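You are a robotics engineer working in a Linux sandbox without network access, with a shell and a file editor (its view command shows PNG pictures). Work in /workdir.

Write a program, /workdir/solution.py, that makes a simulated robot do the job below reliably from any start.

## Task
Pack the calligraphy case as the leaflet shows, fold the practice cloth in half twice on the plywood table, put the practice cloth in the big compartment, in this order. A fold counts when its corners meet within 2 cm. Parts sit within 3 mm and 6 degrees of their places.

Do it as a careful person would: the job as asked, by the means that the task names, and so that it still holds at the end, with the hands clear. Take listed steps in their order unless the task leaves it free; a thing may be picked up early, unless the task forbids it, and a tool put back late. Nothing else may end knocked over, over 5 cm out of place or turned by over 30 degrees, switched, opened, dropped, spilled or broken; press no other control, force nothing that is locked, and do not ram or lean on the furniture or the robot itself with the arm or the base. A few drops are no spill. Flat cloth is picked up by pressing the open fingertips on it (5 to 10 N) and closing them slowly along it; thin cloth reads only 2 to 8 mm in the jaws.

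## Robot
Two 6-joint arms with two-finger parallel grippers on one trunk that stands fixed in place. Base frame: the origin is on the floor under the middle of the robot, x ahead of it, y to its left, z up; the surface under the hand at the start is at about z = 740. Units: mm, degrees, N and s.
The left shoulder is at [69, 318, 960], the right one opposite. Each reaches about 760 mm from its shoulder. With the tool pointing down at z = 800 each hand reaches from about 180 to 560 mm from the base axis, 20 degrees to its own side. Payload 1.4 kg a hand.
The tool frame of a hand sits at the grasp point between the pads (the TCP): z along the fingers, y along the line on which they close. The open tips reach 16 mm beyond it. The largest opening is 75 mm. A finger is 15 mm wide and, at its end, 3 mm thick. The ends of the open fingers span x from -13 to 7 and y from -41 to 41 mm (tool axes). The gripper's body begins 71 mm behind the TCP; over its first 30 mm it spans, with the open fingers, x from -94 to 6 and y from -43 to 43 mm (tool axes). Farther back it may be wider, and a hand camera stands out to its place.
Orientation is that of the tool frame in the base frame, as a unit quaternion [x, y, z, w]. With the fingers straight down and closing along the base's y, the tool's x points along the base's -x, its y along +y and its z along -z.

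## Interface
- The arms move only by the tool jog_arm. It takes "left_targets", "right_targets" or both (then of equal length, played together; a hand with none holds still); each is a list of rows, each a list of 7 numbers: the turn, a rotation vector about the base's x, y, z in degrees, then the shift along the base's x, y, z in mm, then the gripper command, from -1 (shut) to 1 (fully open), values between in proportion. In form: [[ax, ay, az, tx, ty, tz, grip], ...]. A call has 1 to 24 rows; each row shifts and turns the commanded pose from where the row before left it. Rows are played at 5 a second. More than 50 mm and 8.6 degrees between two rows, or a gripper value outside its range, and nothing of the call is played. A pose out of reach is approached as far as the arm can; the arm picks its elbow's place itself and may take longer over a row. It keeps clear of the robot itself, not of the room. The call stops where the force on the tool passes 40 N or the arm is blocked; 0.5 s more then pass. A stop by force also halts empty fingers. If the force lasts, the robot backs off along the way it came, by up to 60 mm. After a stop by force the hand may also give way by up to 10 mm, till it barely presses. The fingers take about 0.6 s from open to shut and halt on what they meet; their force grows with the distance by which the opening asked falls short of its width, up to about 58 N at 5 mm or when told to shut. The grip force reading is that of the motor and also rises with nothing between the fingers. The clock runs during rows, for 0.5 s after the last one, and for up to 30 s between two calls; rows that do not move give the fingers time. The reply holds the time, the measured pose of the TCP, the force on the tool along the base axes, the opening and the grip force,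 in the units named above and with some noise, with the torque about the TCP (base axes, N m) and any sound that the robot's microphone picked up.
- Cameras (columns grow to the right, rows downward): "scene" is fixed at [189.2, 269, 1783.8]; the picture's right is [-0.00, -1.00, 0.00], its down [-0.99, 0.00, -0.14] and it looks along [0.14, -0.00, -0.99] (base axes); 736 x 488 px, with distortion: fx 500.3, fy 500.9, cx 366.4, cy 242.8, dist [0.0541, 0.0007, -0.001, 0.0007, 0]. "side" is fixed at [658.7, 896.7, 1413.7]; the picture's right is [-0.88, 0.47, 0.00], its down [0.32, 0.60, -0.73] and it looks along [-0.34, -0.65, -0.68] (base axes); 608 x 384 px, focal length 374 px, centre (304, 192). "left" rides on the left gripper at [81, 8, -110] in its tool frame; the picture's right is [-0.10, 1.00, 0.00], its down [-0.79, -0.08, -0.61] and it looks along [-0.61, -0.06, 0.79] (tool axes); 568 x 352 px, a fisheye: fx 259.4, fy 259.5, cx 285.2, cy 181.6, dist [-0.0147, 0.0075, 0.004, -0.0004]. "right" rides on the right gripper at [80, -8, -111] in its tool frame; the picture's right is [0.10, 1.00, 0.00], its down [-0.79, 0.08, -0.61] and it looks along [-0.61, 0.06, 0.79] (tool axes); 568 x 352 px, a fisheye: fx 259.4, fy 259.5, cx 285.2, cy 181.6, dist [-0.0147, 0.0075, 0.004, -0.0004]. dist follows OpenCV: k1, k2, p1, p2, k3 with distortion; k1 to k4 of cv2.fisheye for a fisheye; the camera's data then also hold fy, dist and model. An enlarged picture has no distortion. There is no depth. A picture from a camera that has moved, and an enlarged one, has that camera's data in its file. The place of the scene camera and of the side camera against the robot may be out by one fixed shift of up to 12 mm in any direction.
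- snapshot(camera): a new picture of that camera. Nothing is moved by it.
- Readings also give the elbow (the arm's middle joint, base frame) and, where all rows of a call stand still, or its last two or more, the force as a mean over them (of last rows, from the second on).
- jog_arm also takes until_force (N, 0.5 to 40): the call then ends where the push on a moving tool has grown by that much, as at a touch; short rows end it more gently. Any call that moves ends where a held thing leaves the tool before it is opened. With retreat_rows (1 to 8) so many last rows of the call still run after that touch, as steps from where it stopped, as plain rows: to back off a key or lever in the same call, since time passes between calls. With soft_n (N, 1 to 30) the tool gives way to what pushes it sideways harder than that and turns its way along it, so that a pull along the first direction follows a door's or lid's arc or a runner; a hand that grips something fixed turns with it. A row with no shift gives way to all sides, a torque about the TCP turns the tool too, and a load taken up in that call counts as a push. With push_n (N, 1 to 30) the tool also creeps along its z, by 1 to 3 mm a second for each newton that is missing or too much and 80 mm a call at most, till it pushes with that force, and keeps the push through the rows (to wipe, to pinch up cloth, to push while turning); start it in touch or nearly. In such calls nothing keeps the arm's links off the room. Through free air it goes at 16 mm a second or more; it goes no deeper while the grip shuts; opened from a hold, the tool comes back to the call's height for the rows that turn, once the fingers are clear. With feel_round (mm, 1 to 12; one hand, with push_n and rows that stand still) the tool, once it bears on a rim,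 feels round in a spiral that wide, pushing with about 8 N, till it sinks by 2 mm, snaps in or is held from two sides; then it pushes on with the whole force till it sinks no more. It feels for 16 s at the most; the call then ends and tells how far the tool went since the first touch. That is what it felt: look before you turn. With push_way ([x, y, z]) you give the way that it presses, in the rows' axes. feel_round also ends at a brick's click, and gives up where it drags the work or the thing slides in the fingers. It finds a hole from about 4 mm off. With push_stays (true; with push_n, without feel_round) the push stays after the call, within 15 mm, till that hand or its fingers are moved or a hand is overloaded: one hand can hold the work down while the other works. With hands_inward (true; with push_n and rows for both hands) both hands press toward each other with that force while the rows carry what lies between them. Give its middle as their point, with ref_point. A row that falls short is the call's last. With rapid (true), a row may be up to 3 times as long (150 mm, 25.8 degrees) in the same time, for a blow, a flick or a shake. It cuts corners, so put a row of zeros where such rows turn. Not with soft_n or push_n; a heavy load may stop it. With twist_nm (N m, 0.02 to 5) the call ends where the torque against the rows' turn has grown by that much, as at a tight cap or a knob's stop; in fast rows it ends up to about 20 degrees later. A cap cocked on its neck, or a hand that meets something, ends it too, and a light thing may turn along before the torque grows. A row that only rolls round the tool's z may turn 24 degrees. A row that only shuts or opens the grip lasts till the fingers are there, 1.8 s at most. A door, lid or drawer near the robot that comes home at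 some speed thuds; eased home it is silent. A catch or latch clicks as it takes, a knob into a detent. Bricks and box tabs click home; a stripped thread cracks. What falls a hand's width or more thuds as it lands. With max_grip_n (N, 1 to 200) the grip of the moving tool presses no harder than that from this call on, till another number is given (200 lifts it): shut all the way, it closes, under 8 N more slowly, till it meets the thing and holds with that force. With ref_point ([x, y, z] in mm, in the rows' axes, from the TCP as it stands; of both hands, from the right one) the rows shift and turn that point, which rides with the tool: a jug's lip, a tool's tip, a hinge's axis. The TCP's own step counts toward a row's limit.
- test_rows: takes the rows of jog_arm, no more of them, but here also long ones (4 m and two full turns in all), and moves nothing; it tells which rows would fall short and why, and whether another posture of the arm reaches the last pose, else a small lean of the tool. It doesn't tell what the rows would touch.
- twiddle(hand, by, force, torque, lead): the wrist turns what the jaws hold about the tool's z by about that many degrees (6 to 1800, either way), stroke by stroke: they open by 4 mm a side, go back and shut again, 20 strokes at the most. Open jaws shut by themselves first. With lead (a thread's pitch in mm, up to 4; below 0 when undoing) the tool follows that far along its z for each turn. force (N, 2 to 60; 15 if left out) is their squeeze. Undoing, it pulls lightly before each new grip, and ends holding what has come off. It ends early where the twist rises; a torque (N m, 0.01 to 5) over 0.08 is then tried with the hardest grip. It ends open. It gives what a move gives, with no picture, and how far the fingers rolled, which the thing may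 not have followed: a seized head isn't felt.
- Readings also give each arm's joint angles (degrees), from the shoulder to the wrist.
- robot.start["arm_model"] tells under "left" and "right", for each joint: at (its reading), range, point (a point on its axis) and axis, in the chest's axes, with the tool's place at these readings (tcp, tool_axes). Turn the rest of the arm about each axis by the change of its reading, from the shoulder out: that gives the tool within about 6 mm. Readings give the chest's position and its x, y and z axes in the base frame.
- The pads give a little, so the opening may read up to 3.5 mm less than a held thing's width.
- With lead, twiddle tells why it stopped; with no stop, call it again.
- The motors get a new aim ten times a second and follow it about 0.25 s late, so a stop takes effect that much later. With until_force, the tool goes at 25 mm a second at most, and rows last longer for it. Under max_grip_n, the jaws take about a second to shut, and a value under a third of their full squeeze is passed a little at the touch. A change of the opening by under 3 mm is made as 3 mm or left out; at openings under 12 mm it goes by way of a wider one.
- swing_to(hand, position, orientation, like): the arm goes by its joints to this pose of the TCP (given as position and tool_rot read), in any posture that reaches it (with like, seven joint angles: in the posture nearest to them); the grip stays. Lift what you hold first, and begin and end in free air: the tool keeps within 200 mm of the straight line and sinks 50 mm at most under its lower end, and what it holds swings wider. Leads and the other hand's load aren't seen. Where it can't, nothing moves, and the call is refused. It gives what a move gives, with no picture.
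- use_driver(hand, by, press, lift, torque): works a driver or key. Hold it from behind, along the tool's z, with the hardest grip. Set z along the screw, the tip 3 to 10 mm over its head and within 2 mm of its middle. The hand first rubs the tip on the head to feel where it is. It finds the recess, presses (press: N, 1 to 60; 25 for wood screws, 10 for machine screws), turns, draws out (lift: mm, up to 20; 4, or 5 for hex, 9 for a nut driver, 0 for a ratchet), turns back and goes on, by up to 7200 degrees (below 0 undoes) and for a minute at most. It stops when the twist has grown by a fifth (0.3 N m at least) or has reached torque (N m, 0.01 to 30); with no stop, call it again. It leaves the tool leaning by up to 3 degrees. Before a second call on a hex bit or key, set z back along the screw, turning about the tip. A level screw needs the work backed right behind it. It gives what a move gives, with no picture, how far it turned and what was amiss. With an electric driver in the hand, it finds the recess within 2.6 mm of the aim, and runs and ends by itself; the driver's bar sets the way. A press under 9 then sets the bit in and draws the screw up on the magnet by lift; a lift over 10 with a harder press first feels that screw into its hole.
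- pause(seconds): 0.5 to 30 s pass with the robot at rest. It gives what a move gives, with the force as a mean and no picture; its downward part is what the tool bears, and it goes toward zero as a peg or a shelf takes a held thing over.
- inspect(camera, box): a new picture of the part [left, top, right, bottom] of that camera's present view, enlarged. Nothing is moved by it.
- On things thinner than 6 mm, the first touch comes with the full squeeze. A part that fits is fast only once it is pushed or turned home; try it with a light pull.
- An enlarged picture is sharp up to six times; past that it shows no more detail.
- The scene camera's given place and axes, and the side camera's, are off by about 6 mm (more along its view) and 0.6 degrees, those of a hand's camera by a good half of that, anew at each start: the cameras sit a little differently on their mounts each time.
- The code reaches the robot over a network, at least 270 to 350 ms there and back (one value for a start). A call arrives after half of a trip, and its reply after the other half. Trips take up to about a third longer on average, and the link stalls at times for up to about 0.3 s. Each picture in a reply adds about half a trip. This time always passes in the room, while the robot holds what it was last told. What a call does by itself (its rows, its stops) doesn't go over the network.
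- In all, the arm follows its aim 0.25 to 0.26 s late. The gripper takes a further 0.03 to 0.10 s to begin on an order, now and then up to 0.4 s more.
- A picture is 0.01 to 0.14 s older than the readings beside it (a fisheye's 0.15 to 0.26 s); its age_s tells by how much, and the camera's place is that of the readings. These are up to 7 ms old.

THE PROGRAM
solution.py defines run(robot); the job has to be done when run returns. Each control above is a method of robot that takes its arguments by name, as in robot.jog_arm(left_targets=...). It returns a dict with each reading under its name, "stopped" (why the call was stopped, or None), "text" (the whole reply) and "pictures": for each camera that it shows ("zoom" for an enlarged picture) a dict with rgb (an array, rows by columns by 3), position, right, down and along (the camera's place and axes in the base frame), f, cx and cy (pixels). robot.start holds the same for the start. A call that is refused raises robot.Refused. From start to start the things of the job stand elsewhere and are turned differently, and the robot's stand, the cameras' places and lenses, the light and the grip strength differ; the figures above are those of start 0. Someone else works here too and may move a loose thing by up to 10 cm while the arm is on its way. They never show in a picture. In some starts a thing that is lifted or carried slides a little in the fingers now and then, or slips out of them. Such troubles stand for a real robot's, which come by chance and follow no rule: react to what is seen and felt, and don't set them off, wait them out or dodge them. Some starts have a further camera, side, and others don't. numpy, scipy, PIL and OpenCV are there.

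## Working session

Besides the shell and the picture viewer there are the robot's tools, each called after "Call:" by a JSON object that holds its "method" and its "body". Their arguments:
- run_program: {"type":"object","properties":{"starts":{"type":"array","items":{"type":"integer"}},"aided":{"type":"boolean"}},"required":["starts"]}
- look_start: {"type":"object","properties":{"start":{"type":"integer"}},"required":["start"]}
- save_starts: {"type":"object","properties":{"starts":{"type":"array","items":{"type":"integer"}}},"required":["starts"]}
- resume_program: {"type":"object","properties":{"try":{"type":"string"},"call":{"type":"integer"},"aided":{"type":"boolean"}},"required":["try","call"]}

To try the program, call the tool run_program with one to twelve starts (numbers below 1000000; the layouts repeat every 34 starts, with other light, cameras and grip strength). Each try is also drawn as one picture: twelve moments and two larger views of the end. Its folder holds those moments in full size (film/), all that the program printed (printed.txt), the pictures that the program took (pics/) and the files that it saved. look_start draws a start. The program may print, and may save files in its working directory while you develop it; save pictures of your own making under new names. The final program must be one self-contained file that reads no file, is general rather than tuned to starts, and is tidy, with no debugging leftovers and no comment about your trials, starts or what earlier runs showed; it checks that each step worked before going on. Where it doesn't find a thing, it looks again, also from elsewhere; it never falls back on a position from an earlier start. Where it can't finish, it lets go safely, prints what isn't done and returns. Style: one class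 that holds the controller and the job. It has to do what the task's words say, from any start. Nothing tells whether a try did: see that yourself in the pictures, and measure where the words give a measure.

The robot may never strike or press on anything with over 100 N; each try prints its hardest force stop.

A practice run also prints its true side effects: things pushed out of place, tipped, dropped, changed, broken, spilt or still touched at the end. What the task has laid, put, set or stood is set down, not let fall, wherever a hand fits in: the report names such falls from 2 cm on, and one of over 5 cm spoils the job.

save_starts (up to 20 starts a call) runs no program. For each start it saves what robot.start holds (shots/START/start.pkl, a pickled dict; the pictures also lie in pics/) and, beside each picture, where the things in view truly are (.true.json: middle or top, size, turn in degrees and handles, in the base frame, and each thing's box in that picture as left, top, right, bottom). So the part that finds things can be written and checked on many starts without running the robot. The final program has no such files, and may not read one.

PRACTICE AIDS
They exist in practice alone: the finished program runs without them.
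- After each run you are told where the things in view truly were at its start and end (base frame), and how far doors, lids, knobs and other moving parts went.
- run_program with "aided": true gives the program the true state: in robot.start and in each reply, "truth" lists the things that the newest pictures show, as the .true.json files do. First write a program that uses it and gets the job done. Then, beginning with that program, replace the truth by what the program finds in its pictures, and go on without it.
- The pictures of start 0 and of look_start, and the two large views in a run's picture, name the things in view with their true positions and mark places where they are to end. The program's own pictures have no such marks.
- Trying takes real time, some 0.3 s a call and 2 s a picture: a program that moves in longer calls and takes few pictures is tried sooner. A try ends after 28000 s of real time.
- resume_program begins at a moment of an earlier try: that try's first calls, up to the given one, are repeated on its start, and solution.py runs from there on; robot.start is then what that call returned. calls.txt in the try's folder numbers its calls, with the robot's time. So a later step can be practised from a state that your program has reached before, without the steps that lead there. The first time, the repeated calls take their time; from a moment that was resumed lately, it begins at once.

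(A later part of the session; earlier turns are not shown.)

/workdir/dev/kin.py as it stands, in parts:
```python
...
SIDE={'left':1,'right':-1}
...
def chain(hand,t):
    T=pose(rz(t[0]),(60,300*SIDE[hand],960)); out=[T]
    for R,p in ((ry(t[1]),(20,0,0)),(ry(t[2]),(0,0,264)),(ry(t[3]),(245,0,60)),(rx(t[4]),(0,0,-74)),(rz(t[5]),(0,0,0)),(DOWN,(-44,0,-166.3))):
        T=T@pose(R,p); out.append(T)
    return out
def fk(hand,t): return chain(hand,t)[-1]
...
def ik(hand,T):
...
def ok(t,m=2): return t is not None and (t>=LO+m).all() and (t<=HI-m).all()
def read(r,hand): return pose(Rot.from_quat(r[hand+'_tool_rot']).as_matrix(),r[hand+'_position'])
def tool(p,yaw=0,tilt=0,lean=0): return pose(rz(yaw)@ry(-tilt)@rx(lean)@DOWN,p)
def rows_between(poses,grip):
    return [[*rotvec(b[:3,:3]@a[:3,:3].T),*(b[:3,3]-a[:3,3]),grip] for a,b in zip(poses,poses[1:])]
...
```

```bash
cd /workdir && cat dev/kin.py dev/cam.py dev/vis.py
```

```text
import numpy as np
from scipy.spatial.transform import Rotation as Rot
SIDE={'left':1,'right':-1}
def rx(a): c,s=np.cos(np.radians(a)),np.sin(np.radians(a)); return np.array([[1,0,0],[0,c,-s],[0,s,c]])
def ry(a): c,s=np.cos(np.radians(a)),np.sin(np.radians(a)); return np.array([[c,0,s],[0,1,0],[-s,0,c]])
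def rz(a): c,s=np.cos(np.radians(a)),np.sin(np.radians(a)); return np.array([[c,-s,0],[s,c,0],[0,0,1]])
def pose(R=np.eye(3),p=(0,0,0)):
    T=np.eye(4);T[:3,:3]=R;T[:3,3]=p;return T
def inv(T): return pose(T[:3,:3].T,-T[:3,:3].T@T[:3,3])
def apply(T,P): return np.asarray(P,float)@T[:3,:3].T+T[:3,3]
def rotvec(R): return np.degrees(Rot.from_matrix(R).as_rotvec())
def rotm(v): return Rot.from_rotvec(np.radians(v)).as_matrix()
DOWN=np.diag([-1.,1,-1])
# internal angles: azimuth, shoulder, elbow, wrist pitch, wrist yaw, roll
def from_reading(hand,q):
    s=SIDE[hand]; return np.array([-s*q[0],q[1],q[3]-90,q[4]-90,s*(q[5]-90),s*q[6]])
def chain(hand,t):
    T=pose(rz(t[0]),(60,300*SIDE[hand],960)); out=[T]
    for R,p in ((ry(t[1]),(20,0,0)),(ry(t[2]),(0,0,264)),(ry(t[3]),(245,0,60)),(rx(t[4]),(0,0,-74)),(rz(t[5]),(0,0,0)),(DOWN,(-44,0,-166.3))):
        T=T@pose(R,p); out.append(T)
    return out
def fk(hand,t): return chain(hand,t)[-1]
L1,L2,A2=264.,np.hypot(245,60),np.degrees(np.arctan2(60,245))
LO=np.array([-140,-88,-76,-178,-88,-118.]);HI=np.array([140,118,85,-2,88,118.])
def ik(hand,T):
    W=apply(T,(-44,0,-166.3))-(60,300*SIDE[hand],960)
    az=np.degrees(np.arctan2(W[1],W[0]))
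    M=rz(-az)@T[:3,:3]@DOWN
    t5=np.degrees(np.arcsin(np.clip(-M[1,2],-1,1))); pitch=np.degrees(np.arctan2(M[0,2],M[2,2])); t6=np.degrees(np.arctan2(M[1,0],M[1,1]))
    r=np.hypot(W[0],W[1])-20+74*np.sin(np.radians(pitch)); z=W[2]+74*np.cos(np.radians(pitch))
    d=np.hypot(r,z)
    if d>L1+L2-0.01 or d<60: return None
    t2=90-np.degrees(np.arctan2(z,r)+np.arccos((L1*L1+d*d-L2*L2)/(2*L1*d)))
    t3=90+A2-np.degrees(np.arccos((L1*L1+L2*L2-d*d)/(2*L1*L2)))
    return np.array([az,t2,t3,pitch-t2-t3,t5,t6])
def ok(t,m=2): return t is not None and (t>=LO+m).all() and (t<=HI-m).all()
def read(r,hand): return pose(Rot.from_quat(r[hand+'_tool_rot']).as_matrix(),r[hand+'_position'])
def tool(p,yaw=0,tilt=0,lean=0): return pose(rz(yaw)@ry(-tilt)@rx(lean)@DOWN,p)
def rows_between(poses,grip):
    return [[*rotvec(b[:3,:3]@a[:3,:3].T),*(b[:3,3]-a[:3,3]),grip] for a,b in zip(poses,poses[1:])]
def line(A,B,step=40,turn=7.5,n=1):
    v=rotvec(B[:3,:3]@A[:3,:3].T); d=B[:3,3]-A[:3,3]
    n=max(n,int(np.ceil(max(np.linalg.norm(d)/step,np.linalg.norm(v)/turn))))
    return [pose(rotm(v*k/n)@A[:3,:3],A[:3,3]+d*k/n) for k in range(n+1)]
def jline(hand,A,B,step=40,turn=7.5):
    a,b=ik(hand,A),ik(hand,B)
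    for n in range(1,200):
        P=[fk(hand,a+(b-a)*k/n) for k in range(n+1)]; R=np.array(rows_between(P,0))
        if np.linalg.norm(R[:,:3],axis=1).max()<=turn and np.linalg.norm(R[:,3:6],axis=1).max()<=step: return P
import numpy as np, cv2
from scipy.spatial.transform import Rotation as Rot
def axes(p): return np.array([p['right'],p['down'],p['along']],float)
def proj_c(p,X):
    X=np.asarray(X,float); x,y,z=X[...,0],X[...,1],X[...,2]
    m=p.get('model'); f=p['f']; fy=p.get('fy',f)
    if m=='fisheye':
        r=np.hypot(x,y)+1e-12; t=np.arctan2(r,z); k=p['dist']; t2=t*t
        s=t*(1+t2*(k[0]+t2*(k[1]+t2*(k[2]+t2*k[3]))))/r; u,v=x*s,y*s
    else:
        u,v=x/z,y/z
        if m=='radial':
            k1,k2,p1,p2,k3=p['dist']; r2=u*u+v*v; s=1+r2*(k1+r2*(k2+r2*k3))
            u,v=u*s+2*p1*u*v+p2*(r2+2*u*u), v*s+p1*(r2+2*v*v)+2*p2*u*v
    return np.stack([f*u+p['cx'],fy*v+p['cy']],-1)
def proj(p,P): return proj_c(p,(np.asarray(P,float)-p['position'])@axes(p).T)
def box_at(p,uv,w):
    H,W=p['rgb'].shape[:2]; h=w*H/W
    l=np.clip(uv[0]-w/2,0,W-w); t=np.clip(uv[1]-h/2,0,H-h)
    return [int(round(l)),int(round(t)),int(round(l+w)),int(round(t+h))]
def ortho(p,x0,x1,y0,y1,z,res):
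    xs=np.arange(x1,x0,-res); ys=np.arange(y1,y0,-res)
    P=np.stack([*np.meshgrid(xs,ys,indexing='ij'),np.full((len(xs),len(ys)),z)],-1)
    uv=proj(p,P).astype(np.float32)-0.5
    return cv2.remap(p['rgb'],uv[...,0],uv[...,1],cv2.INTER_LINEAR)
import numpy as np, cv2
from scipy.spatial import ConvexHull
from kin import *
from cam import proj_c
def unit(v): return v/np.maximum(np.linalg.norm(v,axis=-1,keepdims=True),1e-9)
def block(x,y,z0,z1,c=(0,0)): return np.array([[c[0]+a*x/2,c[1]+b*y/2,z] for z in(z0,z1) for a,b in((1,1),(-1,1),(-1,-1),(1,-1))])
def rect(x,y,z,c=(0,0)): return block(x,y,z,z,c)[:4]
def ring(r,z,c=(0,0),n=32):
    a=np.arange(n)*2*np.pi/n; return np.stack([c[0]+r*np.cos(a),c[1]+r*np.sin(a),np.full(n,float(z))],1)
def turned(*prof,n=32): return np.vstack([ring(r,z,n=n) for r,z in prof])
class Shape:
    """solids: convex point sets; marks: (closed polygon, face normal or None for radial, polarity)"""
    def __init__(s,solids=(),marks=(),edges=True):
        s.solids=[];E=[];s.points=np.vstack(list(solids)) if len(solids) else np.zeros((0,3)); s.hulls=[np.asarray(x,float) for x in solids]
        for k,P in enumerate(s.hulls):
            h=ConvexHull(P); s.solids.append(np.unique(h.equations.round(5),axis=0))
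            if not edges: continue
            for i,(tri,nb) in enumerate(zip(h.simplices,h.neighbors)):
                for m,j in enumerate(nb):
                    n1,n2=h.equations[i,:3],h.equations[j,:3]
                    if j>i and n1@n2<0.9999:
                        a,b=np.delete(tri,m); E.append([*P[a],*P[b],*n1,*n2,n1@n2<0.9,0,k])
        for k,(P,n,pol) in enumerate(marks):
            for a,b in zip(P,np.roll(P,-1,0)):
                m=unit((a+b)*[1,1,0]) if n is None else n
                E.append([*a,*b,*m,*m,1,pol,100+k])
        E=np.array(E,float).reshape(-1,15)
        s.a,s.b,s.n1,s.n2,s.sharp,s.pol,s.tag=E[:,:3],E[:,3:6],E[:,6:9],E[:,9:12],E[:,12]>0,E[:,13],E[:,14].astype(int)
    def hides(s,eye,P,slack=0.4):
        d=P-eye; L=np.linalg.norm(d,axis=1); d=d/L[:,None]; out=np.zeros(len(P),bool)
        for eq in s.solids:
            num=-(eq[:,:3]@eye+eq[:,3]+0.05); den=d@eq[:,:3].T
            den=np.where(np.abs(den)<1e-9,1e-9,den); t=num/den
            t0=np.where(den<0,t,-np.inf).max(1); t1=np.where(den>0,t,np.inf).min(1)
            out|=(t0<t1)&(t0<L-slack)&(t1>0)
        return out
    def samples(s,eye,step):
        v=unit(eye-s.a); f1=(v*s.n1).sum(1); f2=(v*s.n2).sum(1)
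        sil=(f1>0)!=(f2>0); keep=np.nonzero(sil|(s.sharp&(f1>0.05)&(f2>0.05)))[0]
        L=np.linalg.norm(s.b-s.a,axis=1)[keep]; n=np.maximum(1,np.round(L/step)).astype(int)
        e=np.repeat(keep,n); t=(np.arange(n.sum())-np.repeat(np.cumsum(n)-n,n)+.5)/np.repeat(n,n)
        P=s.a[e]+(s.b-s.a)[e]*t[:,None]; ok=~s.hides(eye,P)
        return P[ok],e[ok],t[ok],sil[e[ok]]
class View:
    def __init__(s,p,T=None):
        s.p={k:v for k,v in p.items() if k!='rgb'}; s.rgb=p['rgb']; s.h,s.w=s.rgb.shape[:2]
        R=np.array([p['right'],p['down'],p['along']],float).T; U,_,Vt=np.linalg.svd(R)
        s.given=pose(U@Vt,p['position']); s.T=s.given.copy() if T is None else T
        s.img=cv2.GaussianBlur((s.rgb.astype(np.float32)/255)**0.75,(0,0),0.7)
    def pix(s,X): return proj_c(s.p,X)-PIX
    def project(s,P): return s.pix(apply(inv(s.T),P))
    def at(s,uv,img=None):
        uv=uv.astype(np.float32); return cv2.remap(s.img if img is None else img,uv[...,0],uv[...,1],cv2.INTER_LINEAR,borderMode=cv2.BORDER_REPLICATE)
    def inside(s,uv,m=3):
        ok=(uv[:,0]>m)&(uv[:,1]>m)&(uv[:,0]<s.w-1-m)&(uv[:,1]<s.h-1-m)
        if s.p.get('model')=='fisheye': ok&=np.hypot(uv[:,0]-s.p['cx'],uv[:,1]-s.p['cy'])<s.p['f']*1.08-m
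        return ok
PIX=0.5
def outline(view,shape,T,step,blockers=()):
    C=inv(view.T)@T; eye=inv(C)[:3,3]
    P,e,t,sil=shape.samples(eye,step)
    X=apply(C,P); ok=X[:,2]>20
    for sh,Tb in blockers:
        B=inv(Tb); ok&=~sh.hides(apply(B,view.T[:3,3]),apply(B@T,P))
    P,e,t,sil,X=P[ok],e[ok],t[ok],sil[ok],X[ok]
    uv=view.pix(X); d=view.pix(X+unit(shape.b-shape.a)[e]@C[:3,:3].T*0.1)-uv
    n=unit(d)[:,::-1]*[1,-1]; ok=view.inside(uv)
    return dict(P=P[ok],e=e[ok],t=t[ok],sil=sil[ok],uv=uv[ok],n=n[ok],pol=shape.pol[e[ok]])
def seek(view,o,reach,least=0.006):
    ts=np.arange(-reach-1,reach+1.01,0.5); n=o['n']; tg=n[:,::-1]*[1,-1]
    if not len(n): return np.zeros(0),np.zeros(0)
    prof=sum(view.at(o['uv'][:,None]+ts[None,:,None]*n[:,None]+k*tg[:,None]) for k in(-1.2,0,1.2))/3
    g=prof[:,2:]-prof[:,:-2]; ts=ts[1:-1]
    mag=np.linalg.norm(g,axis=2)
    mag=np.where(o['pol'][:,None]*g.sum(2)<0,0,mag)
    mid=mag[:,1:-1]; peak=(mid>=mag[:,:-2])&(mid>mag[:,2:])&(mid>least)
    sc=np.where(peak,np.sqrt(mid)*np.exp(-0.5*(ts[1:-1]/(0.7*reach))**2),0); k=sc.argmax(1); i=np.arange(len(k))
    a,b,c=mag[i,k],mag[i,k+1],mag[i,k+2]
    off=ts[k+1]+0.25*(a-c)/np.minimum(a-2*b+c,-1e-9)
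    w=np.where(sc[i,k]>0,np.minimum(1,b/0.03),0)
    return np.where(w>0,off,0),w
def draw(view,items,scale=1):
    im=cv2.resize(view.rgb[:,:,::-1],None,fx=scale,fy=scale,interpolation=cv2.INTER_CUBIC)
    for sh,T,*b in items:
        for u in outline(view,sh,T,1.5,*b)['uv']: cv2.circle(im,tuple(int(round(x*16)) for x in (u+.5)*scale-.5),8,(0,255,0),-1,cv2.LINE_AA,4)
    return im
def twist(x): return pose(rotm(x[:3]),x[3:6])
def log6(T): return np.r_[rotvec(T[:3,:3]),T[:3,3]]
def jac(view,X,n):
    G=np.stack([((view.pix(X+d*0.05)-view.pix(X))*n).sum(1)/0.05 for d in np.eye(3)],1); return G
def fit_camera(view,items,reaches,sig=(3,3,3,10,10,10),blockers=(),step=4):
    T0=view.T.copy(); W=np.diag(1/np.square(sig))
    for reach in reaches:
        Ps,ns,gs,ws=[],[],[],[]
        for sh,T in items:
            o=outline(view,sh,T,step,list(blockers)+[x for x in items if x[0] is not sh]); off,w=seek(view,o,reach)
            Ps.append(apply(T,o['P']));ns.append(o['n']);gs.append(o['uv']+off[:,None]*o['n']);ws.append(w)
        P,n,goal,w=map(np.concatenate,(Ps,ns,gs,ws))
        if len(P)<10: return 0,9
        for it in range(4):
            X=apply(inv(view.T),P); r=((goal-view.pix(X))*n).sum(1); G=jac(view,X,n)
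            J=-np.hstack([np.radians(np.cross(X,G)),G]); c=max(0.5,reach/(3+it))
            ww=w/(1+(r/c)**2)**2/max(0.5,c)**2
            x=np.linalg.solve((J.T*ww)@J+W,(J.T*ww)@r-W@log6(inv(T0)@view.T)); view.T=view.T@twist(x)
    r=((goal-view.project(P))*n).sum(1); good=(w>0)&(np.abs(r)<1)
    return good.mean(),np.sqrt((r[good]**2).mean()),len(P)
def shift_search(view,items,span,blockers=(),step=6):
    O=[outline(view,sh,T,step,blockers) for sh,T in items]
    uv,n,pol=(np.concatenate([o[k] for o in O]) for k in('uv','n','pol'))
    im=cv2.GaussianBlur(view.img,(0,0),1.0); gx=cv2.Sobel(im,cv2.CV_32F,1,0)/8; gy=cv2.Sobel(im,cv2.CV_32F,0,1)/8
    d=np.arange(-span,span+1,1.5); D=np.stack(np.meshgrid(d,d),-1).reshape(-1,2)
    q=uv[None]+D[:,None]; g=view.at(q,gx)*n[None,:,:1]+view.at(q,gy)*n[None,:,1:]
    m=np.linalg.norm(g,axis=2); m=np.where(pol*g.sum(2)<0,0,m); sc=np.tanh(m/0.02).mean(1)
    b=D[sc.argmax()]; f=view.p['f']; view.T=view.T@twist(np.degrees([b[1]/f,-b[0]/f,0,0,0,0]))
    return b,sc.max()
```

```bash
cd /workdir && cat dev/fitcase.py dev/t3.py dev/t5.py dev/t6.py dev/ba.py dev/truth.py dev/mont.py; cat solution.py
```

```text
import sys,pickle; sys.path.insert(0,'/workdir/dev')
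from vis import *; from mont import mont
np.set_printoptions(precision=2,suppress=True,linewidth=200)
UP=np.array([0,0,1.])
g0=np.array([0,-9,212,14, 0,-39,212,14, 56,-72.5,92,18, -56,-72.5,92,18, -64.5,-135,87,54, 23.5,-164,22,22, 85,-138,24, 24,-117,17, 22, 376,250,5.,7.5,4])
def case(g):
    z=g[30]; M=[(rect(g[4*i+2],g[4*i+3],z,g[4*i:4*i+2]),UP,-1) for i in range(6)]+[(ring(g[26+3*i],z,g[24+3*i:26+3*i]),UP,-1) for i in range(2)]
    Y,X,t,e=g[31:35]
    S=[block(t,Y,0,26,(s*(X-t)/2,0)) for s in(1,-1)]+[block(X-2*t,t,0,26,(0,s*(Y-t)/2)) for s in(1,-1)]
    S+=[block(X-2*t,e+Y/2-t,0,z,(0,(e-Y/2+t)/2)),block(X-2*t,Y/2-t-e,0,g[35],(0,(e+Y/2-t)/2))]
    return Shape(S,M)
FING=Shape([np.array([[x,s*y,z] for x,y,z in [(9,35,19),(-15,35,19),(9,43,19),(-15,43,19),(12,35,-71),(-70,35,-71),(12,65,-60),(-70,65,-60)]]) for s in(1,-1)]+[block(120,130,-120,-62,(-44,0))],edges=False)
if __name__=='__main__':
  V=[]; rng=np.random.default_rng(0)
  for s in [0,27]:
    cc,d=pickle.load(open(f'/workdir/runs/006_start{s}/cal.pkl','rb')); Tc=pose(p=[cc[0],cc[1],740]); sh=case(g0)
    for k,x in enumerate(d):
        if x[0] in('left','right') or k==7:
            v=View(x[1]); M=inv(v.given)@read(x[2],x[0]) if k!=7 else None
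            bl=lambda:[(FING,v.T@M)] if k!=7 else []
            if len(outline(v,sh,Tc,4,bl())['uv'])<300: continue
            best=None
            for tr in range(12):
                v.T=v.given@twist(rng.normal(size=6)*[2,2,2,4,4,6]*(tr>0))
                b=shift_search(v,[(sh,Tc)],30,bl(),step=10)
                q=fit_camera(v,[(sh,Tc)],[10,7,5,4,3],blockers=bl(),step=6)
                q=fit_camera(v,[(sh,Tc)],[3,2],blockers=bl())
                if best is None or q[0]>best[0][0]: best=(q,v.T.copy())
                if q[0]>0.85: break
            q,v.T=best
            print(s,k,x[0],tr,np.round(q,2),log6(inv(v.given)@v.T)); V.append((s,k,v,Tc,bl(),q,x))
  pickle.dump(V,open('/workdir/dev/V.pkl','wb'))
  mont([draw(v,[(sh,Tc,bl)]) for s,k,v,Tc,bl,q,x in V[1:5]],2,'/workdir/view/a.png')
from ba import *
from scipy.optimize import least_squares
W=pickle.load(open('V2.pkl','rb'))
def grav(h,t):
    C=chain(h,t); ax=[2,1,1,1,0,2]
    M=[(1,(0,0,132),1.2),(2,(122,0,40),0.9),(3,(10,0,-40),.45),(4,(0,0,-10),.4),(5,(0,0,-90),.75)]
    tau=np.zeros(6)
    for l,c,m in M:
        p=apply(C[l+0] ,c) if True else 0
        for j in range(l+1): tau[j]+=C[j][:3,ax[j]]@np.cross(p-C[j][:3,3],[0,0,-9.81*m])/1000
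    return tau
for S in [0,27]:
  for h in ['right','left']:
    D=[]
    for s,k,v,Tc,bl,q,x in W:
        if s==S and x[0]==h and q[0]>0.86:
            Tr=read(x[2],h); t=ik(h,Tr); D.append((t,inv(Tr)@v.given,v.T,grav(h,t),ik(h,x[3])-t))
    print(S,h,len(D))
    E=np.array([log6(inv(fk(h,t)) @ T@inv(M)) for t,M,T,g,e in D]); print(' raw tool err mean',E.mean(0),'sd',E.std(0))
    E=np.array([ik(h,T@inv(M))-t for t,M,T,g,e in D]); print(' joint err mean',E.mean(0),'sd',E.std(0))
    for name,use in [('off+mount',[1,1,0,0,0]),('+base',[1,1,1,0,0]),('+flex',[1,1,1,1,0]),('+lash',[1,1,1,1,1])]:
        m=np.repeat(use,6)
        sg=np.r_[[3]*6,[.4]*3,[3]*3,[1]*3,[8]*3,[.5]*6,[.5]*6]
        def res(p,prior=True):
            p=p*m; r=[]
            for t,M,T,g,e in D:
                B=pose(p=(60,300*SIDE[h],960))
                P=B@twist(p[12:18])@inv(B)@fk(h,t+p[:6]+p[18:24]*g+p[24:30]*np.tanh(e/0.2))@M@twist(p[6:12])
                r.append(log6(inv(P@inv(M))@T@inv(M)))
            r=np.array(r)
            return np.r_[(r/[.15,.15,.15,.5,.5,.5]).ravel(),p/sg] if prior else r
        p=least_squares(res,np.zeros(30),loss='soft_l1').x*m
        print('  ',name,'sd',res(p,False).std(0),[p[i:i+6].round(2).tolist() for i in range(0,30,6) if m[i]] if name in('+lash','+flex') else '')
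from ba import *
from mont import mont
from truth import start
d=pickle.load(open('../runs/007_start18/grip.pkl','rb'))
g0=np.array([6.5,-5,2.5, -12,6.3,-24,.5,6.5, -48,6,-55,2,21.])
def fn(g,gap):
    L=[(16,g[0],g[1],0,g[2]),g[3:8],g[8:13]]
    lev=lambda l,s:[[x,s*(gap/2+y),l[0]] for x in l[1:3] for y in l[3:5]]
    return [np.array(lev(L[i],s)+lev(L[i+1],s)) for s in(1,-1) for i in(0,1)],[]
obs=[];I=np.eye(4)
for k in range(34):
    s=start(k)
    for h in SIDE:
        v=View(s['pictures'][h]); v.given=inv(read(s,h))@v.given; v.T=v.given.copy(); obs.append([[v],I,[],75.])
for x in d[:16]:
    v=View(x[2]); v.given=inv(read(x[3],x[0]))@v.given; v.T=v.given.copy(); obs.append([[v],I,[],x[3][x[0]+'_finger_gap']])
for o in obs:
    v=o[0][0]; sh=Shape(*fn(g0,o[3])); b=shift_search(v,[(sh,I)],12*v.p['f']/260,step=2); T=v.T.copy(); v.T=v.given.copy(); v.T[:3,3]-=(T[:3,2]-v.given[:3,2])*-140
g=geom_ba(fn,g0,obs,[6,5,4,4,3,3,2,2,2,2,2],True,3.,step=2,sigp=(.05,.05,.05,2,2,2))
print(g.round(2).tolist())
for h in(0,1):
    E=np.array([np.r_[rotvec(o[0][0].T[:3,:3]@o[0][0].given[:3,:3].T),o[0][0].T[:3,3]-o[0][0].given[:3,3]] for o in obs[h:68:2]]); print(E.mean(0),E.std(0))
    E=np.array([o[0][0].T[:3,3] for o in obs[h:68:2]]); print(E.mean(0),E.std(0))
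for o in obs[68:76]: print(o[3],o[0][0].T[:3,3],rotvec(o[0][0].T[:3,:3]@o[0][0].given[:3,:3].T))
for o in obs[68:]: o[0][0].rgb=(np.clip((o[0][0].rgb/255.)**0.6*255,0,255)).astype(np.uint8)
mont([draw(o[0][0],[(Shape(*fn(g,o[3])),I)]) for o in (obs[69],obs[73])],2,'../view/a.png')
from ba import *
from mont import mont
UP=np.array([0,0,1.])
def alongx(P): return np.c_[P[:,2],P[:,1],6-P[:,0]]
FN={
'seal paste pot':(lambda g:([turned((g[0],0),(g[1],22))],[(ring(g[2],22),UP,0),(ring(g[1],g[3]),None,0),(ring(g[1],g[4]),None,0)]),[23,23,18,4,9],22),
'paste pot cover':(lambda g:([turned((g[0],0),(g[0],g[1])),turned((g[2],g[1]),(g[2],g[3]),(g[4],g[5])),turned((g[4],g[5]),(g[6],g[7]),(g[8],29))],[]),[17,8,23,11,6,15,7,26,5],29),
'black ink bottle':(lambda g:([turned((g[0],0),(g[0],g[1]),(g[2],g[3])),turned((g[4],g[3]),(g[4],66))],[(ring(g[0],z),None,0) for z in g[5:9]]),[16,44,9,52,9.5,14,24,30,40],66),
'stone seal':(lambda g:([block(g[0],g[0],0,g[1]),block(g[2],g[2],g[1]+1,56)],[]),[20,50,20],56),
'ink stone':(lambda g:([block(g[0],g[1],0,22)],[(rect(g[2],g[3],22),UP,0)]),[85,52,73,40],22),
'ink stone cover':(lambda g:([block(g[0],g[1],g[2],17),block(g[3],g[4],0,g[2])],[]),[85,52,9,71,38],17),
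'brass paperweight':(lambda g:([block(g[0],g[1],0,g[2])],[]),[90,16,18],18)}
D=[x for s in(15,31) for x in pickle.load(open(f'../runs/005_start{s}/survey.pkl','rb'))]
rng=np.random.default_rng(0); ims=[]
for name,(fn,g0,H) in FN.items():
    g0=np.array(g0,float); sh=Shape(*fn(g0)); obs=[]
    for cam,n,p,c in D:
        if n=='full': tr=c
        if n!=name: continue
        t=[x for x in tr if x['name']==n and np.allclose(x['centre'],c)][0]; best=None
        v=View(p)
        for k in range(14):
            a=rng.uniform(0,360) if t['tilt']<80 else t['yaw']+90*k
            R=rotm(t['tilt']*np.array([np.cos(np.radians(a)),np.sin(np.radians(a)),0]))@rz(t['yaw']+90)
            T=pose(R,c-R@[0,0,H/2]); v.T=v.given.copy(); shift_search(v,[(sh,T)],60,step=3)
            T=v.given@inv(v.T)@T; v.T=v.given.copy(); ob=[[v],T,[]]
            for reach in(8,6,4,3,2):
                o=outline(v,sh,T,2); off,w=seek(v,o,reach); C=inv(v.T)@T; G=jac(v,apply(C,o['P']),o['n'])@C[:3,:3]
                J=np.hstack([np.radians(np.cross(o['P'],G)),G]); w=w/(1+(off/reach*2)**2)
                T=T@twist(np.linalg.solve((J.T*w)@J+np.eye(6)*0.3,(J.T*w)@off))
            q=((np.abs(off)<1)*np.minimum(w*2,1)).mean()
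            if best is None or q>best[0]: best=(q,T)
            if t['tilt']==0 and k>1: break
        obs.append([[v],best[1],[]])
    g=geom_ba(fn,g0,obs,[5,5,4,4,3,3,2,2,2],False,2.,step=1.5,sigp=(3,3,3,.7,.7,.7)); print(name,g)
    sh=Shape(*fn(g))
    for o in obs[:4]:
        v=o[0][0]; u=v.project(apply(o[1],[0,0,H/2])).astype(int); im=np.pad(draw(v,[(sh,o[1])]),((130,130),(130,130),(0,0)))
        ims.append(im[u[1]+10:u[1]+250,u[0]+10:u[0]+250])
mont(ims,7,'../view/a.png',0.9)
import sys,pickle; sys.path.insert(0,'/workdir/dev')
from vis import *
np.set_printoptions(precision=2,suppress=True,linewidth=200)
zoom=lambda v:1
def allpts(S,M): return np.vstack(list(S)+[m[0] for m in M])
def geom_ba(fn,g,obs,reaches,free_cam,sig_g,step=3,sigp=(3,3,3,10,10,10)):
    """obs: list of [views, T, blockers]; free_cam: the camera pose is free, else the object pose"""
    g=g.astype(float).copy(); g00=g.copy(); ng=len(g)
    for reach in reaches:
        def build(*arg):
            S,M=fn(g,*arg); sh=Shape(S,M); A=allpts(S,M)
            D=np.stack([(allpts(*fn(g+0.01*np.eye(ng)[i],*arg))-A)/0.01 for i in range(ng)],-1)
            tags=np.concatenate([[k]*len(s) for k,s in enumerate(S)]+[[100+k]*len(m[0]) for k,m in enumerate(M)])
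            idx=lambda Q:(np.linalg.norm(Q[:,None]-A[None],axis=2)+1e3*(sh.tag[:,None]!=tags[None])).argmin(1)
            return sh,D,idx(sh.a),idx(sh.b)
        cache={}
        H=np.diag(1/np.square(sig_g)*np.ones(ng)); bb=-H@(g-g00); keep=[]; R=[]
        for ob in obs:
            views,T,bl=ob[:3]; arg=tuple(ob[3:])
            if arg not in cache: cache[arg]=build(*arg)
            sh,D,ia,ib=cache[arg]; Jp=[];Jg=[];rr=[];ww=[]
            for v in views:
                o=outline(v,sh,T,step,bl); off,w=seek(v,o,reach*zoom(v))
                if len(off)==0: continue
                C=inv(v.T)@T; X=apply(C,o['P']); G=jac(v,X,o['n']); Go=G@C[:3,:3]
                Jp.append(np.hstack([np.radians(np.cross(o['P'],Go)),Go]))
                dP=D[ia[o['e']]]*(1-o['t'])[:,None,None]+D[ib[o['e']]]*o['t'][:,None,None]
                Jg.append(np.einsum('ni,nig->ng',Go,dP)); c=max(0.5,reach/3); rr.append(off); ww.append(w/(1+(off/c)**2)**2/c**2)
            Jp,Jg,r,w=map(np.concatenate,(Jp,Jg,rr,ww)); R.append(r[w>0])
            Hpp=(Jp.T*w)@Jp+np.diag(1/np.square(sigp)); Hpg=(Jp.T*w)@Jg; bp=(Jp.T*w)@r; Hi=np.linalg.inv(Hpp)
            H+=(Jg.T*w)@Jg-Hpg.T@Hi@Hpg; bb+=(Jg.T*w)@r-Hpg.T@Hi@bp; keep.append((Hi,Hpg,bp))
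        dg=np.linalg.solve(H,bb); g+=dg
        for ob,(Hi,Hpg,bp) in zip(obs,keep):
            x=Hi@(bp-Hpg@dg); T2=ob[1]@twist(x)
            if free_cam:
                for v in ob[0]: v.T=ob[1]@inv(T2)@v.T
            else: ob[1]=T2
        R=np.concatenate(R); 
    print('inl',(np.abs(R)<1).mean().round(3),'rms',np.sqrt((R[np.abs(R)<1]**2).mean()).round(3))
    return g
import json, glob, pickle, numpy as np
def truth(k):
    out=[]
    for c in ['scene','side','left','right']:
        try: t=json.load(open(f'/workdir/shots/{k}/pics/000_{c}.true.json'))['things']
        except FileNotFoundError: continue
        for x in t:
            key=(x['name'],tuple(x.get('centre',x.get('top'))))
            if key not in [(y['name'],tuple(y.get('centre',y.get('top')))) for y in out]: out.append(x)
    return out
def start(k): return pickle.load(open(f'/workdir/shots/{k}/start.pkl','rb'))
import cv2, numpy as np, sys
def mont(paths, cols, out, scale=1.0, labels=None):
    ims=[cv2.imread(p) if isinstance(p,str) else p for p in paths]
    h=max(i.shape[0] for i in ims); w=max(i.shape[1] for i in ims)
    rows=(len(ims)+cols-1)//cols
    M=np.zeros((rows*h,cols*w,3),np.uint8)
    for k,i in enumerate(ims):
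        r,c=divmod(k,cols); M[r*h:r*h+i.shape[0],c*w:c*w+i.shape[1]]=i
        if labels: cv2.putText(M,str(labels[k]),(c*w+5,r*h+20),0,0.7,(0,255,255),2)
    if scale!=1: M=cv2.resize(M,None,fx=scale,fy=scale,interpolation=cv2.INTER_AREA if scale<1 else cv2.INTER_CUBIC)
    cv2.imwrite(out,M)
import numpy as np, cv2, pickle, os, time, sys
sys.path.insert(0,'/workdir/dev')
from cam import *
from kin import *
def run(robot):
    s=robot.start
    T={x['name']:x for x in s['truth']}
    bc=np.array(T['big compartment']['top']); cc=bc+[0,-95,9]
    cmd={h:read(s,h) for h in SIDE}; out=[]
    def go(h,B,grip=1):
        rows=[list(map(float,x)) for x in rows_between(jline(h,cmd[h],B)+[B,B],grip)]
        for i in range(0,len(rows),24): r=robot.jog_arm(**{h+'_targets':rows[i:i+24]})
        cmd[h]=B; return r
    for h in ['right','left']:
        B=tool(bc+[-20,60*SIDE[h],90],-50*SIDE[h],15)
        for g in [1,0.3,-0.5,-1]:
            r=go(h,B,g); r=robot.pause(seconds=0.5)
            out.append((h,'gap',robot.snapshot(camera=h)['pictures'][h],r))
            out.append((h,'gapz',robot.inspect(camera=h,box=[184,116,384,300])['pictures']['zoom'],r))
        go(h,fk(h,[70*SIDE[h],10,0,-12,0,0]))
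    h='left'; sp=s['pictures']['side']; scp=s['pictures']['scene']
    for yaw,tilt,lean in [(0,0,0),(-60,0,0),(90,0,0),(-30,60,0),(40,70,0),(0,10,-50),(0,10,50)]:
        B=tool([400,430,930],yaw+20,tilt,lean)
        if not ok(ik(h,B)): print('no',yaw,tilt,lean); continue
        r=go(h,B)
        for cam,p in(('side',sp),('scene',scp)):
            out.append((cam,'grip',robot.inspect(camera=cam,box=box_at(p,proj(p,apply(B,(0,0,-70))),p['f']*0.62))['pictures']['zoom'],r))
    for x in s['truth']:
        if 'size' not in x or 'centre' not in x or max(x['size'])>220: continue
        c=np.array(x['centre'])
        if 'brush' in x['name']: c=c+[70,0,0]
        az=np.degrees(np.arctan2(c[1]-300,c[0]-60))
        for d,tilt in [(-70,0),(0,25),(70,0)]:
            for tl in (tilt,tilt+15):
                B=tool([c[0],c[1],845],az,tl); B=B@pose(rz(d)); B[:3,3]=c-(B[:3,:3]@[-.59,0,.8])*((845-c[2])/-(B[:3,:3]@[-.59,0,.8])[2])
                if ok(ik(h,B)):
                    r=go(h,B)
                    out.append((h,x['name'],robot.inspect(camera=h,box=[214,116,354,246])['pictures']['zoom'],r,x)); break
    pickle.dump(out,open('grip.pkl','wb'))
```

View /workdir/start0/pics/000_scene.png

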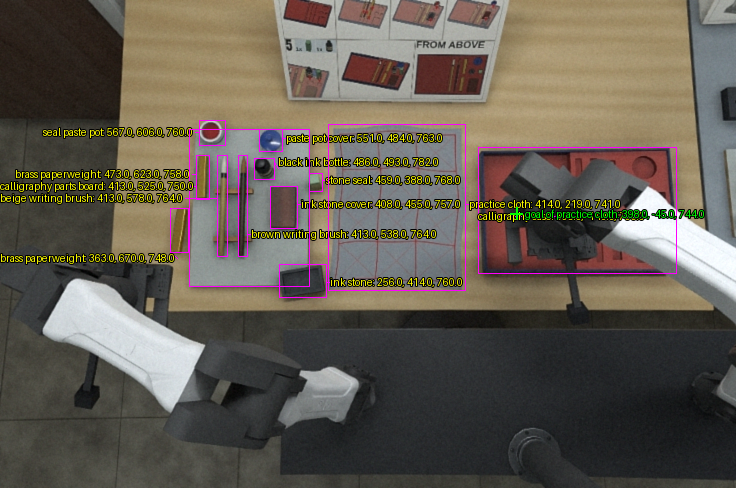

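```bash
cd /workdir && cat > solution.py <<'EOF'
import numpy as np, cv2, pickle, os, time, sys
sys.path.insert(0,'/workdir/dev')
from cam import *
from kin import *
BAND=np.array([.3,1.2,.85,.9,.8,.6])
def run(robot):
    s=robot.start; log=[]
    T={x['name']:x for x in s['truth']}
    bc=np.array(T['big compartment']['top']); cc=bc+[0,-95,9]
    cmd={h:read(s,h) for h in SIDE}; rng=np.random.default_rng(1)
    def send(h,poses,grip=1,tag='',**kw):
        rows=[list(map(float,x)) for x in rows_between([cmd[h]]+poses,grip)]
        for i in range(0,len(rows),24): r=robot.jog_arm(**{h+'_targets':rows[i:i+24]},**kw)
        cmd[h]=poses[-1]; rec(h,r,tag); return r
    def rec(h,r,tag):
        log.append((tag,h,ik(h,cmd[h]),ik(h,read(r,h)),r[h+'_contact_force'],r[h+'_ft_torque'],r['time_s'],r[h+'_joint angles']))
    def swing(h,B):
        r=robot.swing_to(hand=h,position=[float(x) for x in B[:3,3]],orientation=[float(x) for x in Rot.from_matrix(B[:3,:3]).as_quat()]); cmd[h]=B; rec(h,r,'swing'); return r
    for h,cs in (('right',[(cc+[-64,-136,90],-10,0),(cc+[0,-39,90],20,15),(cc+[86,-138,90],60,10)]),('left',[(cc+[-20,665,100],20,0),(cc+[0,400,100],-40,15)])):
      for p,yaw,tilt in cs:
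        B=tool(p,yaw,tilt)
        if not ok(ik(h,B)): print('no',p); continue
        swing(h,B); t0=ik(h,B)
        r=robot.pause(seconds=2); rec(h,r,'pause')
        for sg in (1,-1,1):
            d=sg*np.array([1,-1,1,-1,1,1.])
            send(h,[fk(h,t0+d*2.2*k/3) for k in (1,2,3)],tag='big')
            r=robot.pause(seconds=1); rec(h,r,'pause')
            for k in range(1,5):
                send(h,[fk(h,t0+d*(2.2+0.06*k))],tag='small')
            t0=t0+d*0.24*0
            send(h,[fk(h,t0+d*2.44+0*d)]*3,tag='still')
            send(h,[fk(h,t0)],tag='back')
      swing(h,fk(h,[75*SIDE[h],10,0,-12,0,0]))
    pickle.dump(log,open('prec.pkl','wb'))
EOF
```

```text
(no output)
```

Call:
{"method": "run_program", "body": {"starts": [0,18], "aided": true}}

```text
start 0: the program ran to its end; ended at 181 s after 132 calls; force stops 0; side effects: none; picture: runs/008_start0/film.png
truly, at the start (base frame, mm): beige writing brush middle [413.0, 578.0, 764.0], turned -90.0 degrees; brass paperweight middle [363.0, 670.0, 748.0], turned 84.0 degrees; brown writing brush middle [413.0, 538.0, 764.0], turned -90.0 degrees; brass paperweight middle [473.0, 623.0, 758.0], turned -90.0 degrees; ink stone middle [256.0, 414.0, 760.0], turned 9.0 degrees; black ink bottle middle [486.0, 493.0, 782.0], turned -90.0 degrees; stone seal middle [459.0, 388.0, 768.0], turned 10.0 degrees; seal paste pot middle [567.0, 606.0, 760.0], turned 93.0 degrees; ink stone cover middle [408.0, 455.0, 757.0], turned -90.0 degrees; paste pot cover middle [551.0, 484.0, 763.0], turned -132.0 degrees; practice cloth middle [414.0, 219.0, 741.0], its own corners [[240.0, 364.0, 741.0], [237.0, 90.0, 741.0], [580.0, 82.0, 741.0], [583.0, 355.0, 741.0]], 100% lying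 open; plywood table top [598.0, 205.0, 740.0], turned 90.0 degrees; big compartment top [398.0, -45.0, 744.0], turned -90.0 degrees; calligraphy case middle [398.0, -140.0, 753.0], turned -90.0 degrees; calligraphy parts board middle [413.0, 525.0, 750.0], turned -90.0 degrees
truly, at the end (base frame, mm): beige writing brush middle [413.0, 578.0, 764.0], turned -90.0 degrees; brass paperweight middle [363.0, 670.0, 748.0], turned 84.0 degrees; brown writing brush middle [413.0, 538.0, 764.0], turned -90.0 degrees; brass paperweight middle [473.0, 623.0, 758.0], turned -90.0 degrees; ink stone middle [256.0, 414.0, 760.0], turned 9.0 degrees; black ink bottle middle [486.0, 493.0, 782.0], turned -90.0 degrees; stone seal middle [459.0, 388.0, 768.0], turned 10.0 degrees; seal paste pot middle [567.0, 606.0, 760.0], turned 93.0 degrees; ink stone cover middle [408.0, 455.0, 757.0], turned -90.0 degrees; paste pot cover middle [551.0, 484.0, 763.0], turned -132.0 degrees; practice cloth middle [414.0, 219.0, 741.0], its own corners [[240.0, 364.0, 741.0], [237.0, 90.0, 741.0], [580.0, 82.0, 741.0], [583.0, 355.0, 741.0]], 100% lying open; plywood table top [598.0, 205.0, 740.0], turned 90.0 degrees; big compartment top [398.0, -45.0, 744.0], turned -90.0 degrees; letter rail middle [371.0, -552.0, 759.0], turned -90.0 degrees; red letter tile middle [438.0, -573.0, 780.0], turned -90.0 degrees; orange letter tile middle [438.0, -531.0, 780.0], turned -90.0 degrees

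start 18: the program ran to its end; ended at 183 s after 132 calls; force stops 0; side effects: none; picture: runs/008_start18/film.png
truly, at the start (base frame, mm): beige writing brush middle [363.0, 428.0, 764.0], turned -90.0 degrees; brass paperweight middle [262.0, 500.0, 757.0], turned -55.0 degrees; brown writing brush middle [363.0, 388.0, 764.0], turned -90.0 degrees; brass paperweight middle [420.0, 515.0, 755.0], turned 174.0 degrees; ink stone middle [229.0, 269.0, 760.0], turned -145.0 degrees; black ink bottle middle [436.0, 343.0, 782.0], turned -90.0 degrees; stone seal middle [479.0, 240.0, 768.0], turned 138.0 degrees; seal paste pot middle [496.0, 291.0, 760.0], turned -90.0 degrees; ink stone cover middle [363.0, 244.0, 755.0], turned 18.0 degrees; paste pot cover middle [498.0, 367.0, 763.0], turned -90.0 degrees; practice cloth middle [365.0, 70.0, 741.0], its own corners [[190.0, 214.0, 741.0], [188.0, -60.0, 741.0], [531.0, -67.0, 741.0], [533.0, 205.0, 741.0]], 100% lying open; plywood table top [548.0, 55.0, 740.0], turned 90.0 degrees; big compartment top [348.0, -195.0, 744.0], turned -90.0 degrees; calligraphy parts board middle [363.0, 375.0, 750.0], turned -90.0 degrees; calligraphy case middle [348.0, -290.0, 753.0], turned -90.0 degrees; calligraphy leaflet middle [658.0, -44.0, 873.0], turned -73.0 degrees
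truly, at the end (base frame, mm): beige writing brush middle [363.0, 428.0, 764.0], turned -90.0 degrees; brass paperweight middle [262.0, 500.0, 757.0], turned -55.0 degrees; brown writing brush middle [363.0, 388.0, 764.0], turned -90.0 degrees; brass paperweight middle [420.0, 515.0, 755.0], turned 174.0 degrees; ink stone middle [229.0, 269.0, 760.0], turned -145.0 degrees; black ink bottle middle [436.0, 343.0, 782.0], turned -90.0 degrees; stone seal middle [479.0, 240.0, 768.0], turned 138.0 degrees; seal paste pot middle [496.0, 291.0, 760.0], turned -90.0 degrees; ink stone cover middle [363.0, 244.0, 755.0], turned 18.0 degrees; paste pot cover middle [498.0, 367.0, 763.0], turned -90.0 degrees; practice cloth middle [365.0, 70.0, 741.0], its own corners [[190.0, 214.0, 741.0], [188.0, -60.0, 741.0], [531.0, -67.0, 741.0], [533.0, 205.0, 741.0]], 100% lying open; plywood table top [548.0, 55.0, 740.0], turned 90.0 degrees; big compartment top [348.0, -195.0, 744.0], turned -90.0 degrees; letter rail middle [321.0, -702.0, 759.0], turned -90.0 degrees; blue letter tile middle [388.0, -639.0, 780.0], turned -90.0 degrees; sign post middle [448.0, -667.0, 810.0], turned -90.0 degrees
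```

```bash
cd /workdir/dev && cat > t7.py <<'EOF'
import pickle,numpy as np
from kin import *
np.set_printoptions(precision=2,suppress=True,linewidth=220)
L=pickle.load(open('../runs/008_start0/prec.pkl','rb'))
def J(h,t):
    C=chain(h,t); ax=[2,1,1,1,0,2]; p=C[-1][:3,3]
    return np.array([np.r_[np.cross(C[j][:3,ax[j]],p-C[j][:3,3])/1000,C[j][:3,ax[j]]] for j in range(6)]).T
pq=None
for tag,h,c,q,F,M,t,ja in L[:27]:
    print(tag.ljust(6),c-q,'dq',(q-pq) if pq is not None else '', 'tau',J(h,q).T@np.r_[F,M]); pq=q
EOF
python t7.py
```

```text
swing  [-0.03 -1.3   0.47 -2.25  0.44  2.1 ] dq  tau [-0.03 -0.12 -1.78 -1.45 -0.05 -0.14]
pause  [ 0.1  -1.08  0.41 -0.55  0.4   0.57] dq [-0.13 -0.23  0.06 -1.71  0.03  1.53] tau [-0.09 -0.22 -1.43 -1.05 -0.05 -0.12]
big    [ 0.38 -1.33  0.82 -0.8   0.82  0.8 ] dq [ 1.92 -1.95  1.79 -1.94  1.78  1.98] tau [-0.47 -0.47 -1.93 -1.28 -0.3  -0.08]
pause  [ 0.34 -1.23  0.66 -0.6   0.73  0.72] dq [ 0.04 -0.1   0.17 -0.2   0.1   0.07] tau [-0.35 -0.44 -1.95 -1.35 -0.17 -0.11]
small  [ 0.36 -1.28  0.65 -0.6   0.79  0.82] dq [ 0.04 -0.01  0.07 -0.06 -0.   -0.04] tau [-0.51 -0.34 -1.54 -1.05 -0.31 -0.05]
small  [ 0.4  -1.27  0.63 -0.63  0.62  0.56] dq [ 0.02 -0.07  0.08 -0.03  0.23  0.32] tau [-0.67  0.01 -1.38 -1.2  -0.4  -0.07]
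small  [ 0.45 -1.4   0.79 -0.82  0.54  0.29] dq [ 0.02  0.08 -0.1   0.13  0.13  0.33] tau [-0.34  0.   -1.27 -1.12 -0.21 -0.07]
small  [ 0.45 -1.44  0.85 -0.9   0.6   0.41] dq [ 0.06 -0.03  0.01  0.02 -0.   -0.06] tau [-0.31 -0.16 -1.45 -1.17 -0.15 -0.09]
still  [ 0.42 -1.34  0.73 -0.77  0.62  0.44] dq [ 0.03 -0.1   0.11 -0.13 -0.02 -0.03] tau [-0.49 -0.37 -1.68 -1.18 -0.33 -0.04]
back   [-0.29  0.95 -0.76  0.71 -0.69 -0.88] dq [-1.73  0.15 -0.95  0.96 -1.13 -1.13] tau [0.32 0.57 2.03 1.32 0.22 0.08]
big    [-0.32  0.89 -0.9   0.75 -0.78 -0.84] dq [-2.16  2.26 -2.05  2.16 -2.11 -2.23] tau [0.48 0.7  2.16 1.33 0.33 0.05]
pause  [-0.31  0.87 -0.84  0.58 -0.68 -0.63] dq [-0.02  0.03 -0.06  0.17 -0.1  -0.21] tau [0.17 0.87 2.31 1.31 0.08 0.09]
small  [-0.35  0.91 -0.87  0.63 -0.74 -0.71] dq [-0.02  0.02 -0.03  0.01 -0.    0.02] tau [0.3  0.68 2.22 1.4  0.18 0.1 ]
small  [-0.36  0.95 -0.86  0.63 -0.8  -0.82] dq [-0.05  0.01 -0.07  0.06 -0.    0.05] tau [0.39 0.69 2.1  1.3  0.25 0.07]
small  [-0.44  0.71 -0.52  0.3  -0.45 -0.38] dq [ 0.03  0.31 -0.4   0.39 -0.42 -0.51] tau [0.38 0.58 1.92 1.24 0.2  0.06]
small  [-0.33  0.73 -0.5   0.32 -0.5  -0.5 ] dq [-0.18  0.04 -0.08  0.04 -0.    0.06] tau [0.45 0.15 0.91 0.65 0.26 0.04]
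still  [-0.23  0.76 -0.51  0.32 -0.61 -0.48] dq [-0.09 -0.03  0.01 -0.    0.11 -0.02] tau [0.59 0.23 1.34 0.99 0.41 0.02]
back   [ 0.41 -1.46  0.73 -1.12  0.78  0.85] dq [ 1.8  -0.22  1.19 -0.99  1.05  1.11] tau [-0.09 -0.29 -2.07 -1.6  -0.1  -0.11]
big    [ 0.39 -0.83  0.44 -0.78  0.73  0.79] dq [ 2.22 -2.83  2.5  -2.54  2.25  2.27] tau [-0.65 -0.46 -1.96 -1.32 -0.37 -0.06]
pause  [ 0.31 -0.85  0.41 -0.5   0.64  0.65] dq [ 0.08  0.01  0.02 -0.28  0.08  0.14] tau [-0.44 -0.38 -1.87 -1.31 -0.26 -0.11]
small  [ 0.37 -0.89  0.45 -0.56  0.7   0.71] dq [ 0.   -0.02  0.03 -0.01 -0.   -0.  ] tau [-0.43 -0.45 -2.04 -1.43 -0.21 -0.08]
small  [ 0.35 -0.93  0.49 -0.61  0.77  0.84] dq [ 0.07 -0.01  0.02 -0.01 -0.   -0.07] tau [-0.22 -0.08 -1.44 -1.18 -0.15 -0.06]
small  [ 0.38 -0.96  0.53 -0.67  0.71  0.82] dq [ 0.03 -0.03  0.02 -0.    0.11  0.08] tau [-0.14 -0.23 -1.62 -1.21 -0.09 -0.1 ]
small  [ 0.45 -1.11  0.65 -0.78  0.53  0.76] dq [-0.    0.09 -0.06  0.06  0.24  0.12] tau [-0.45 -0.3  -1.54 -1.13 -0.29 -0.07]
still  [ 0.43 -1.09  0.63 -0.78  0.53  0.78] dq [ 0.02 -0.02  0.02 -0.01 -0.   -0.02] tau [-0.41 -0.07 -1.27 -1.01 -0.23 -0.07]
back   [-0.39  1.26 -0.97  0.86 -0.77 -0.89] dq [-1.63  0.09 -0.84  0.8  -1.14 -0.77] tau [0.41 0.57 2.06 1.34 0.25 0.07]
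swing  [-0.23  0.9  -0.37 -1.33 -0.16  1.8 ] dq [ 16.59   4.15  -6.76 -10.44  -0.53  10.56] tau [ 0.19  0.46  1.73  1.26  0.12 -0.07]
```

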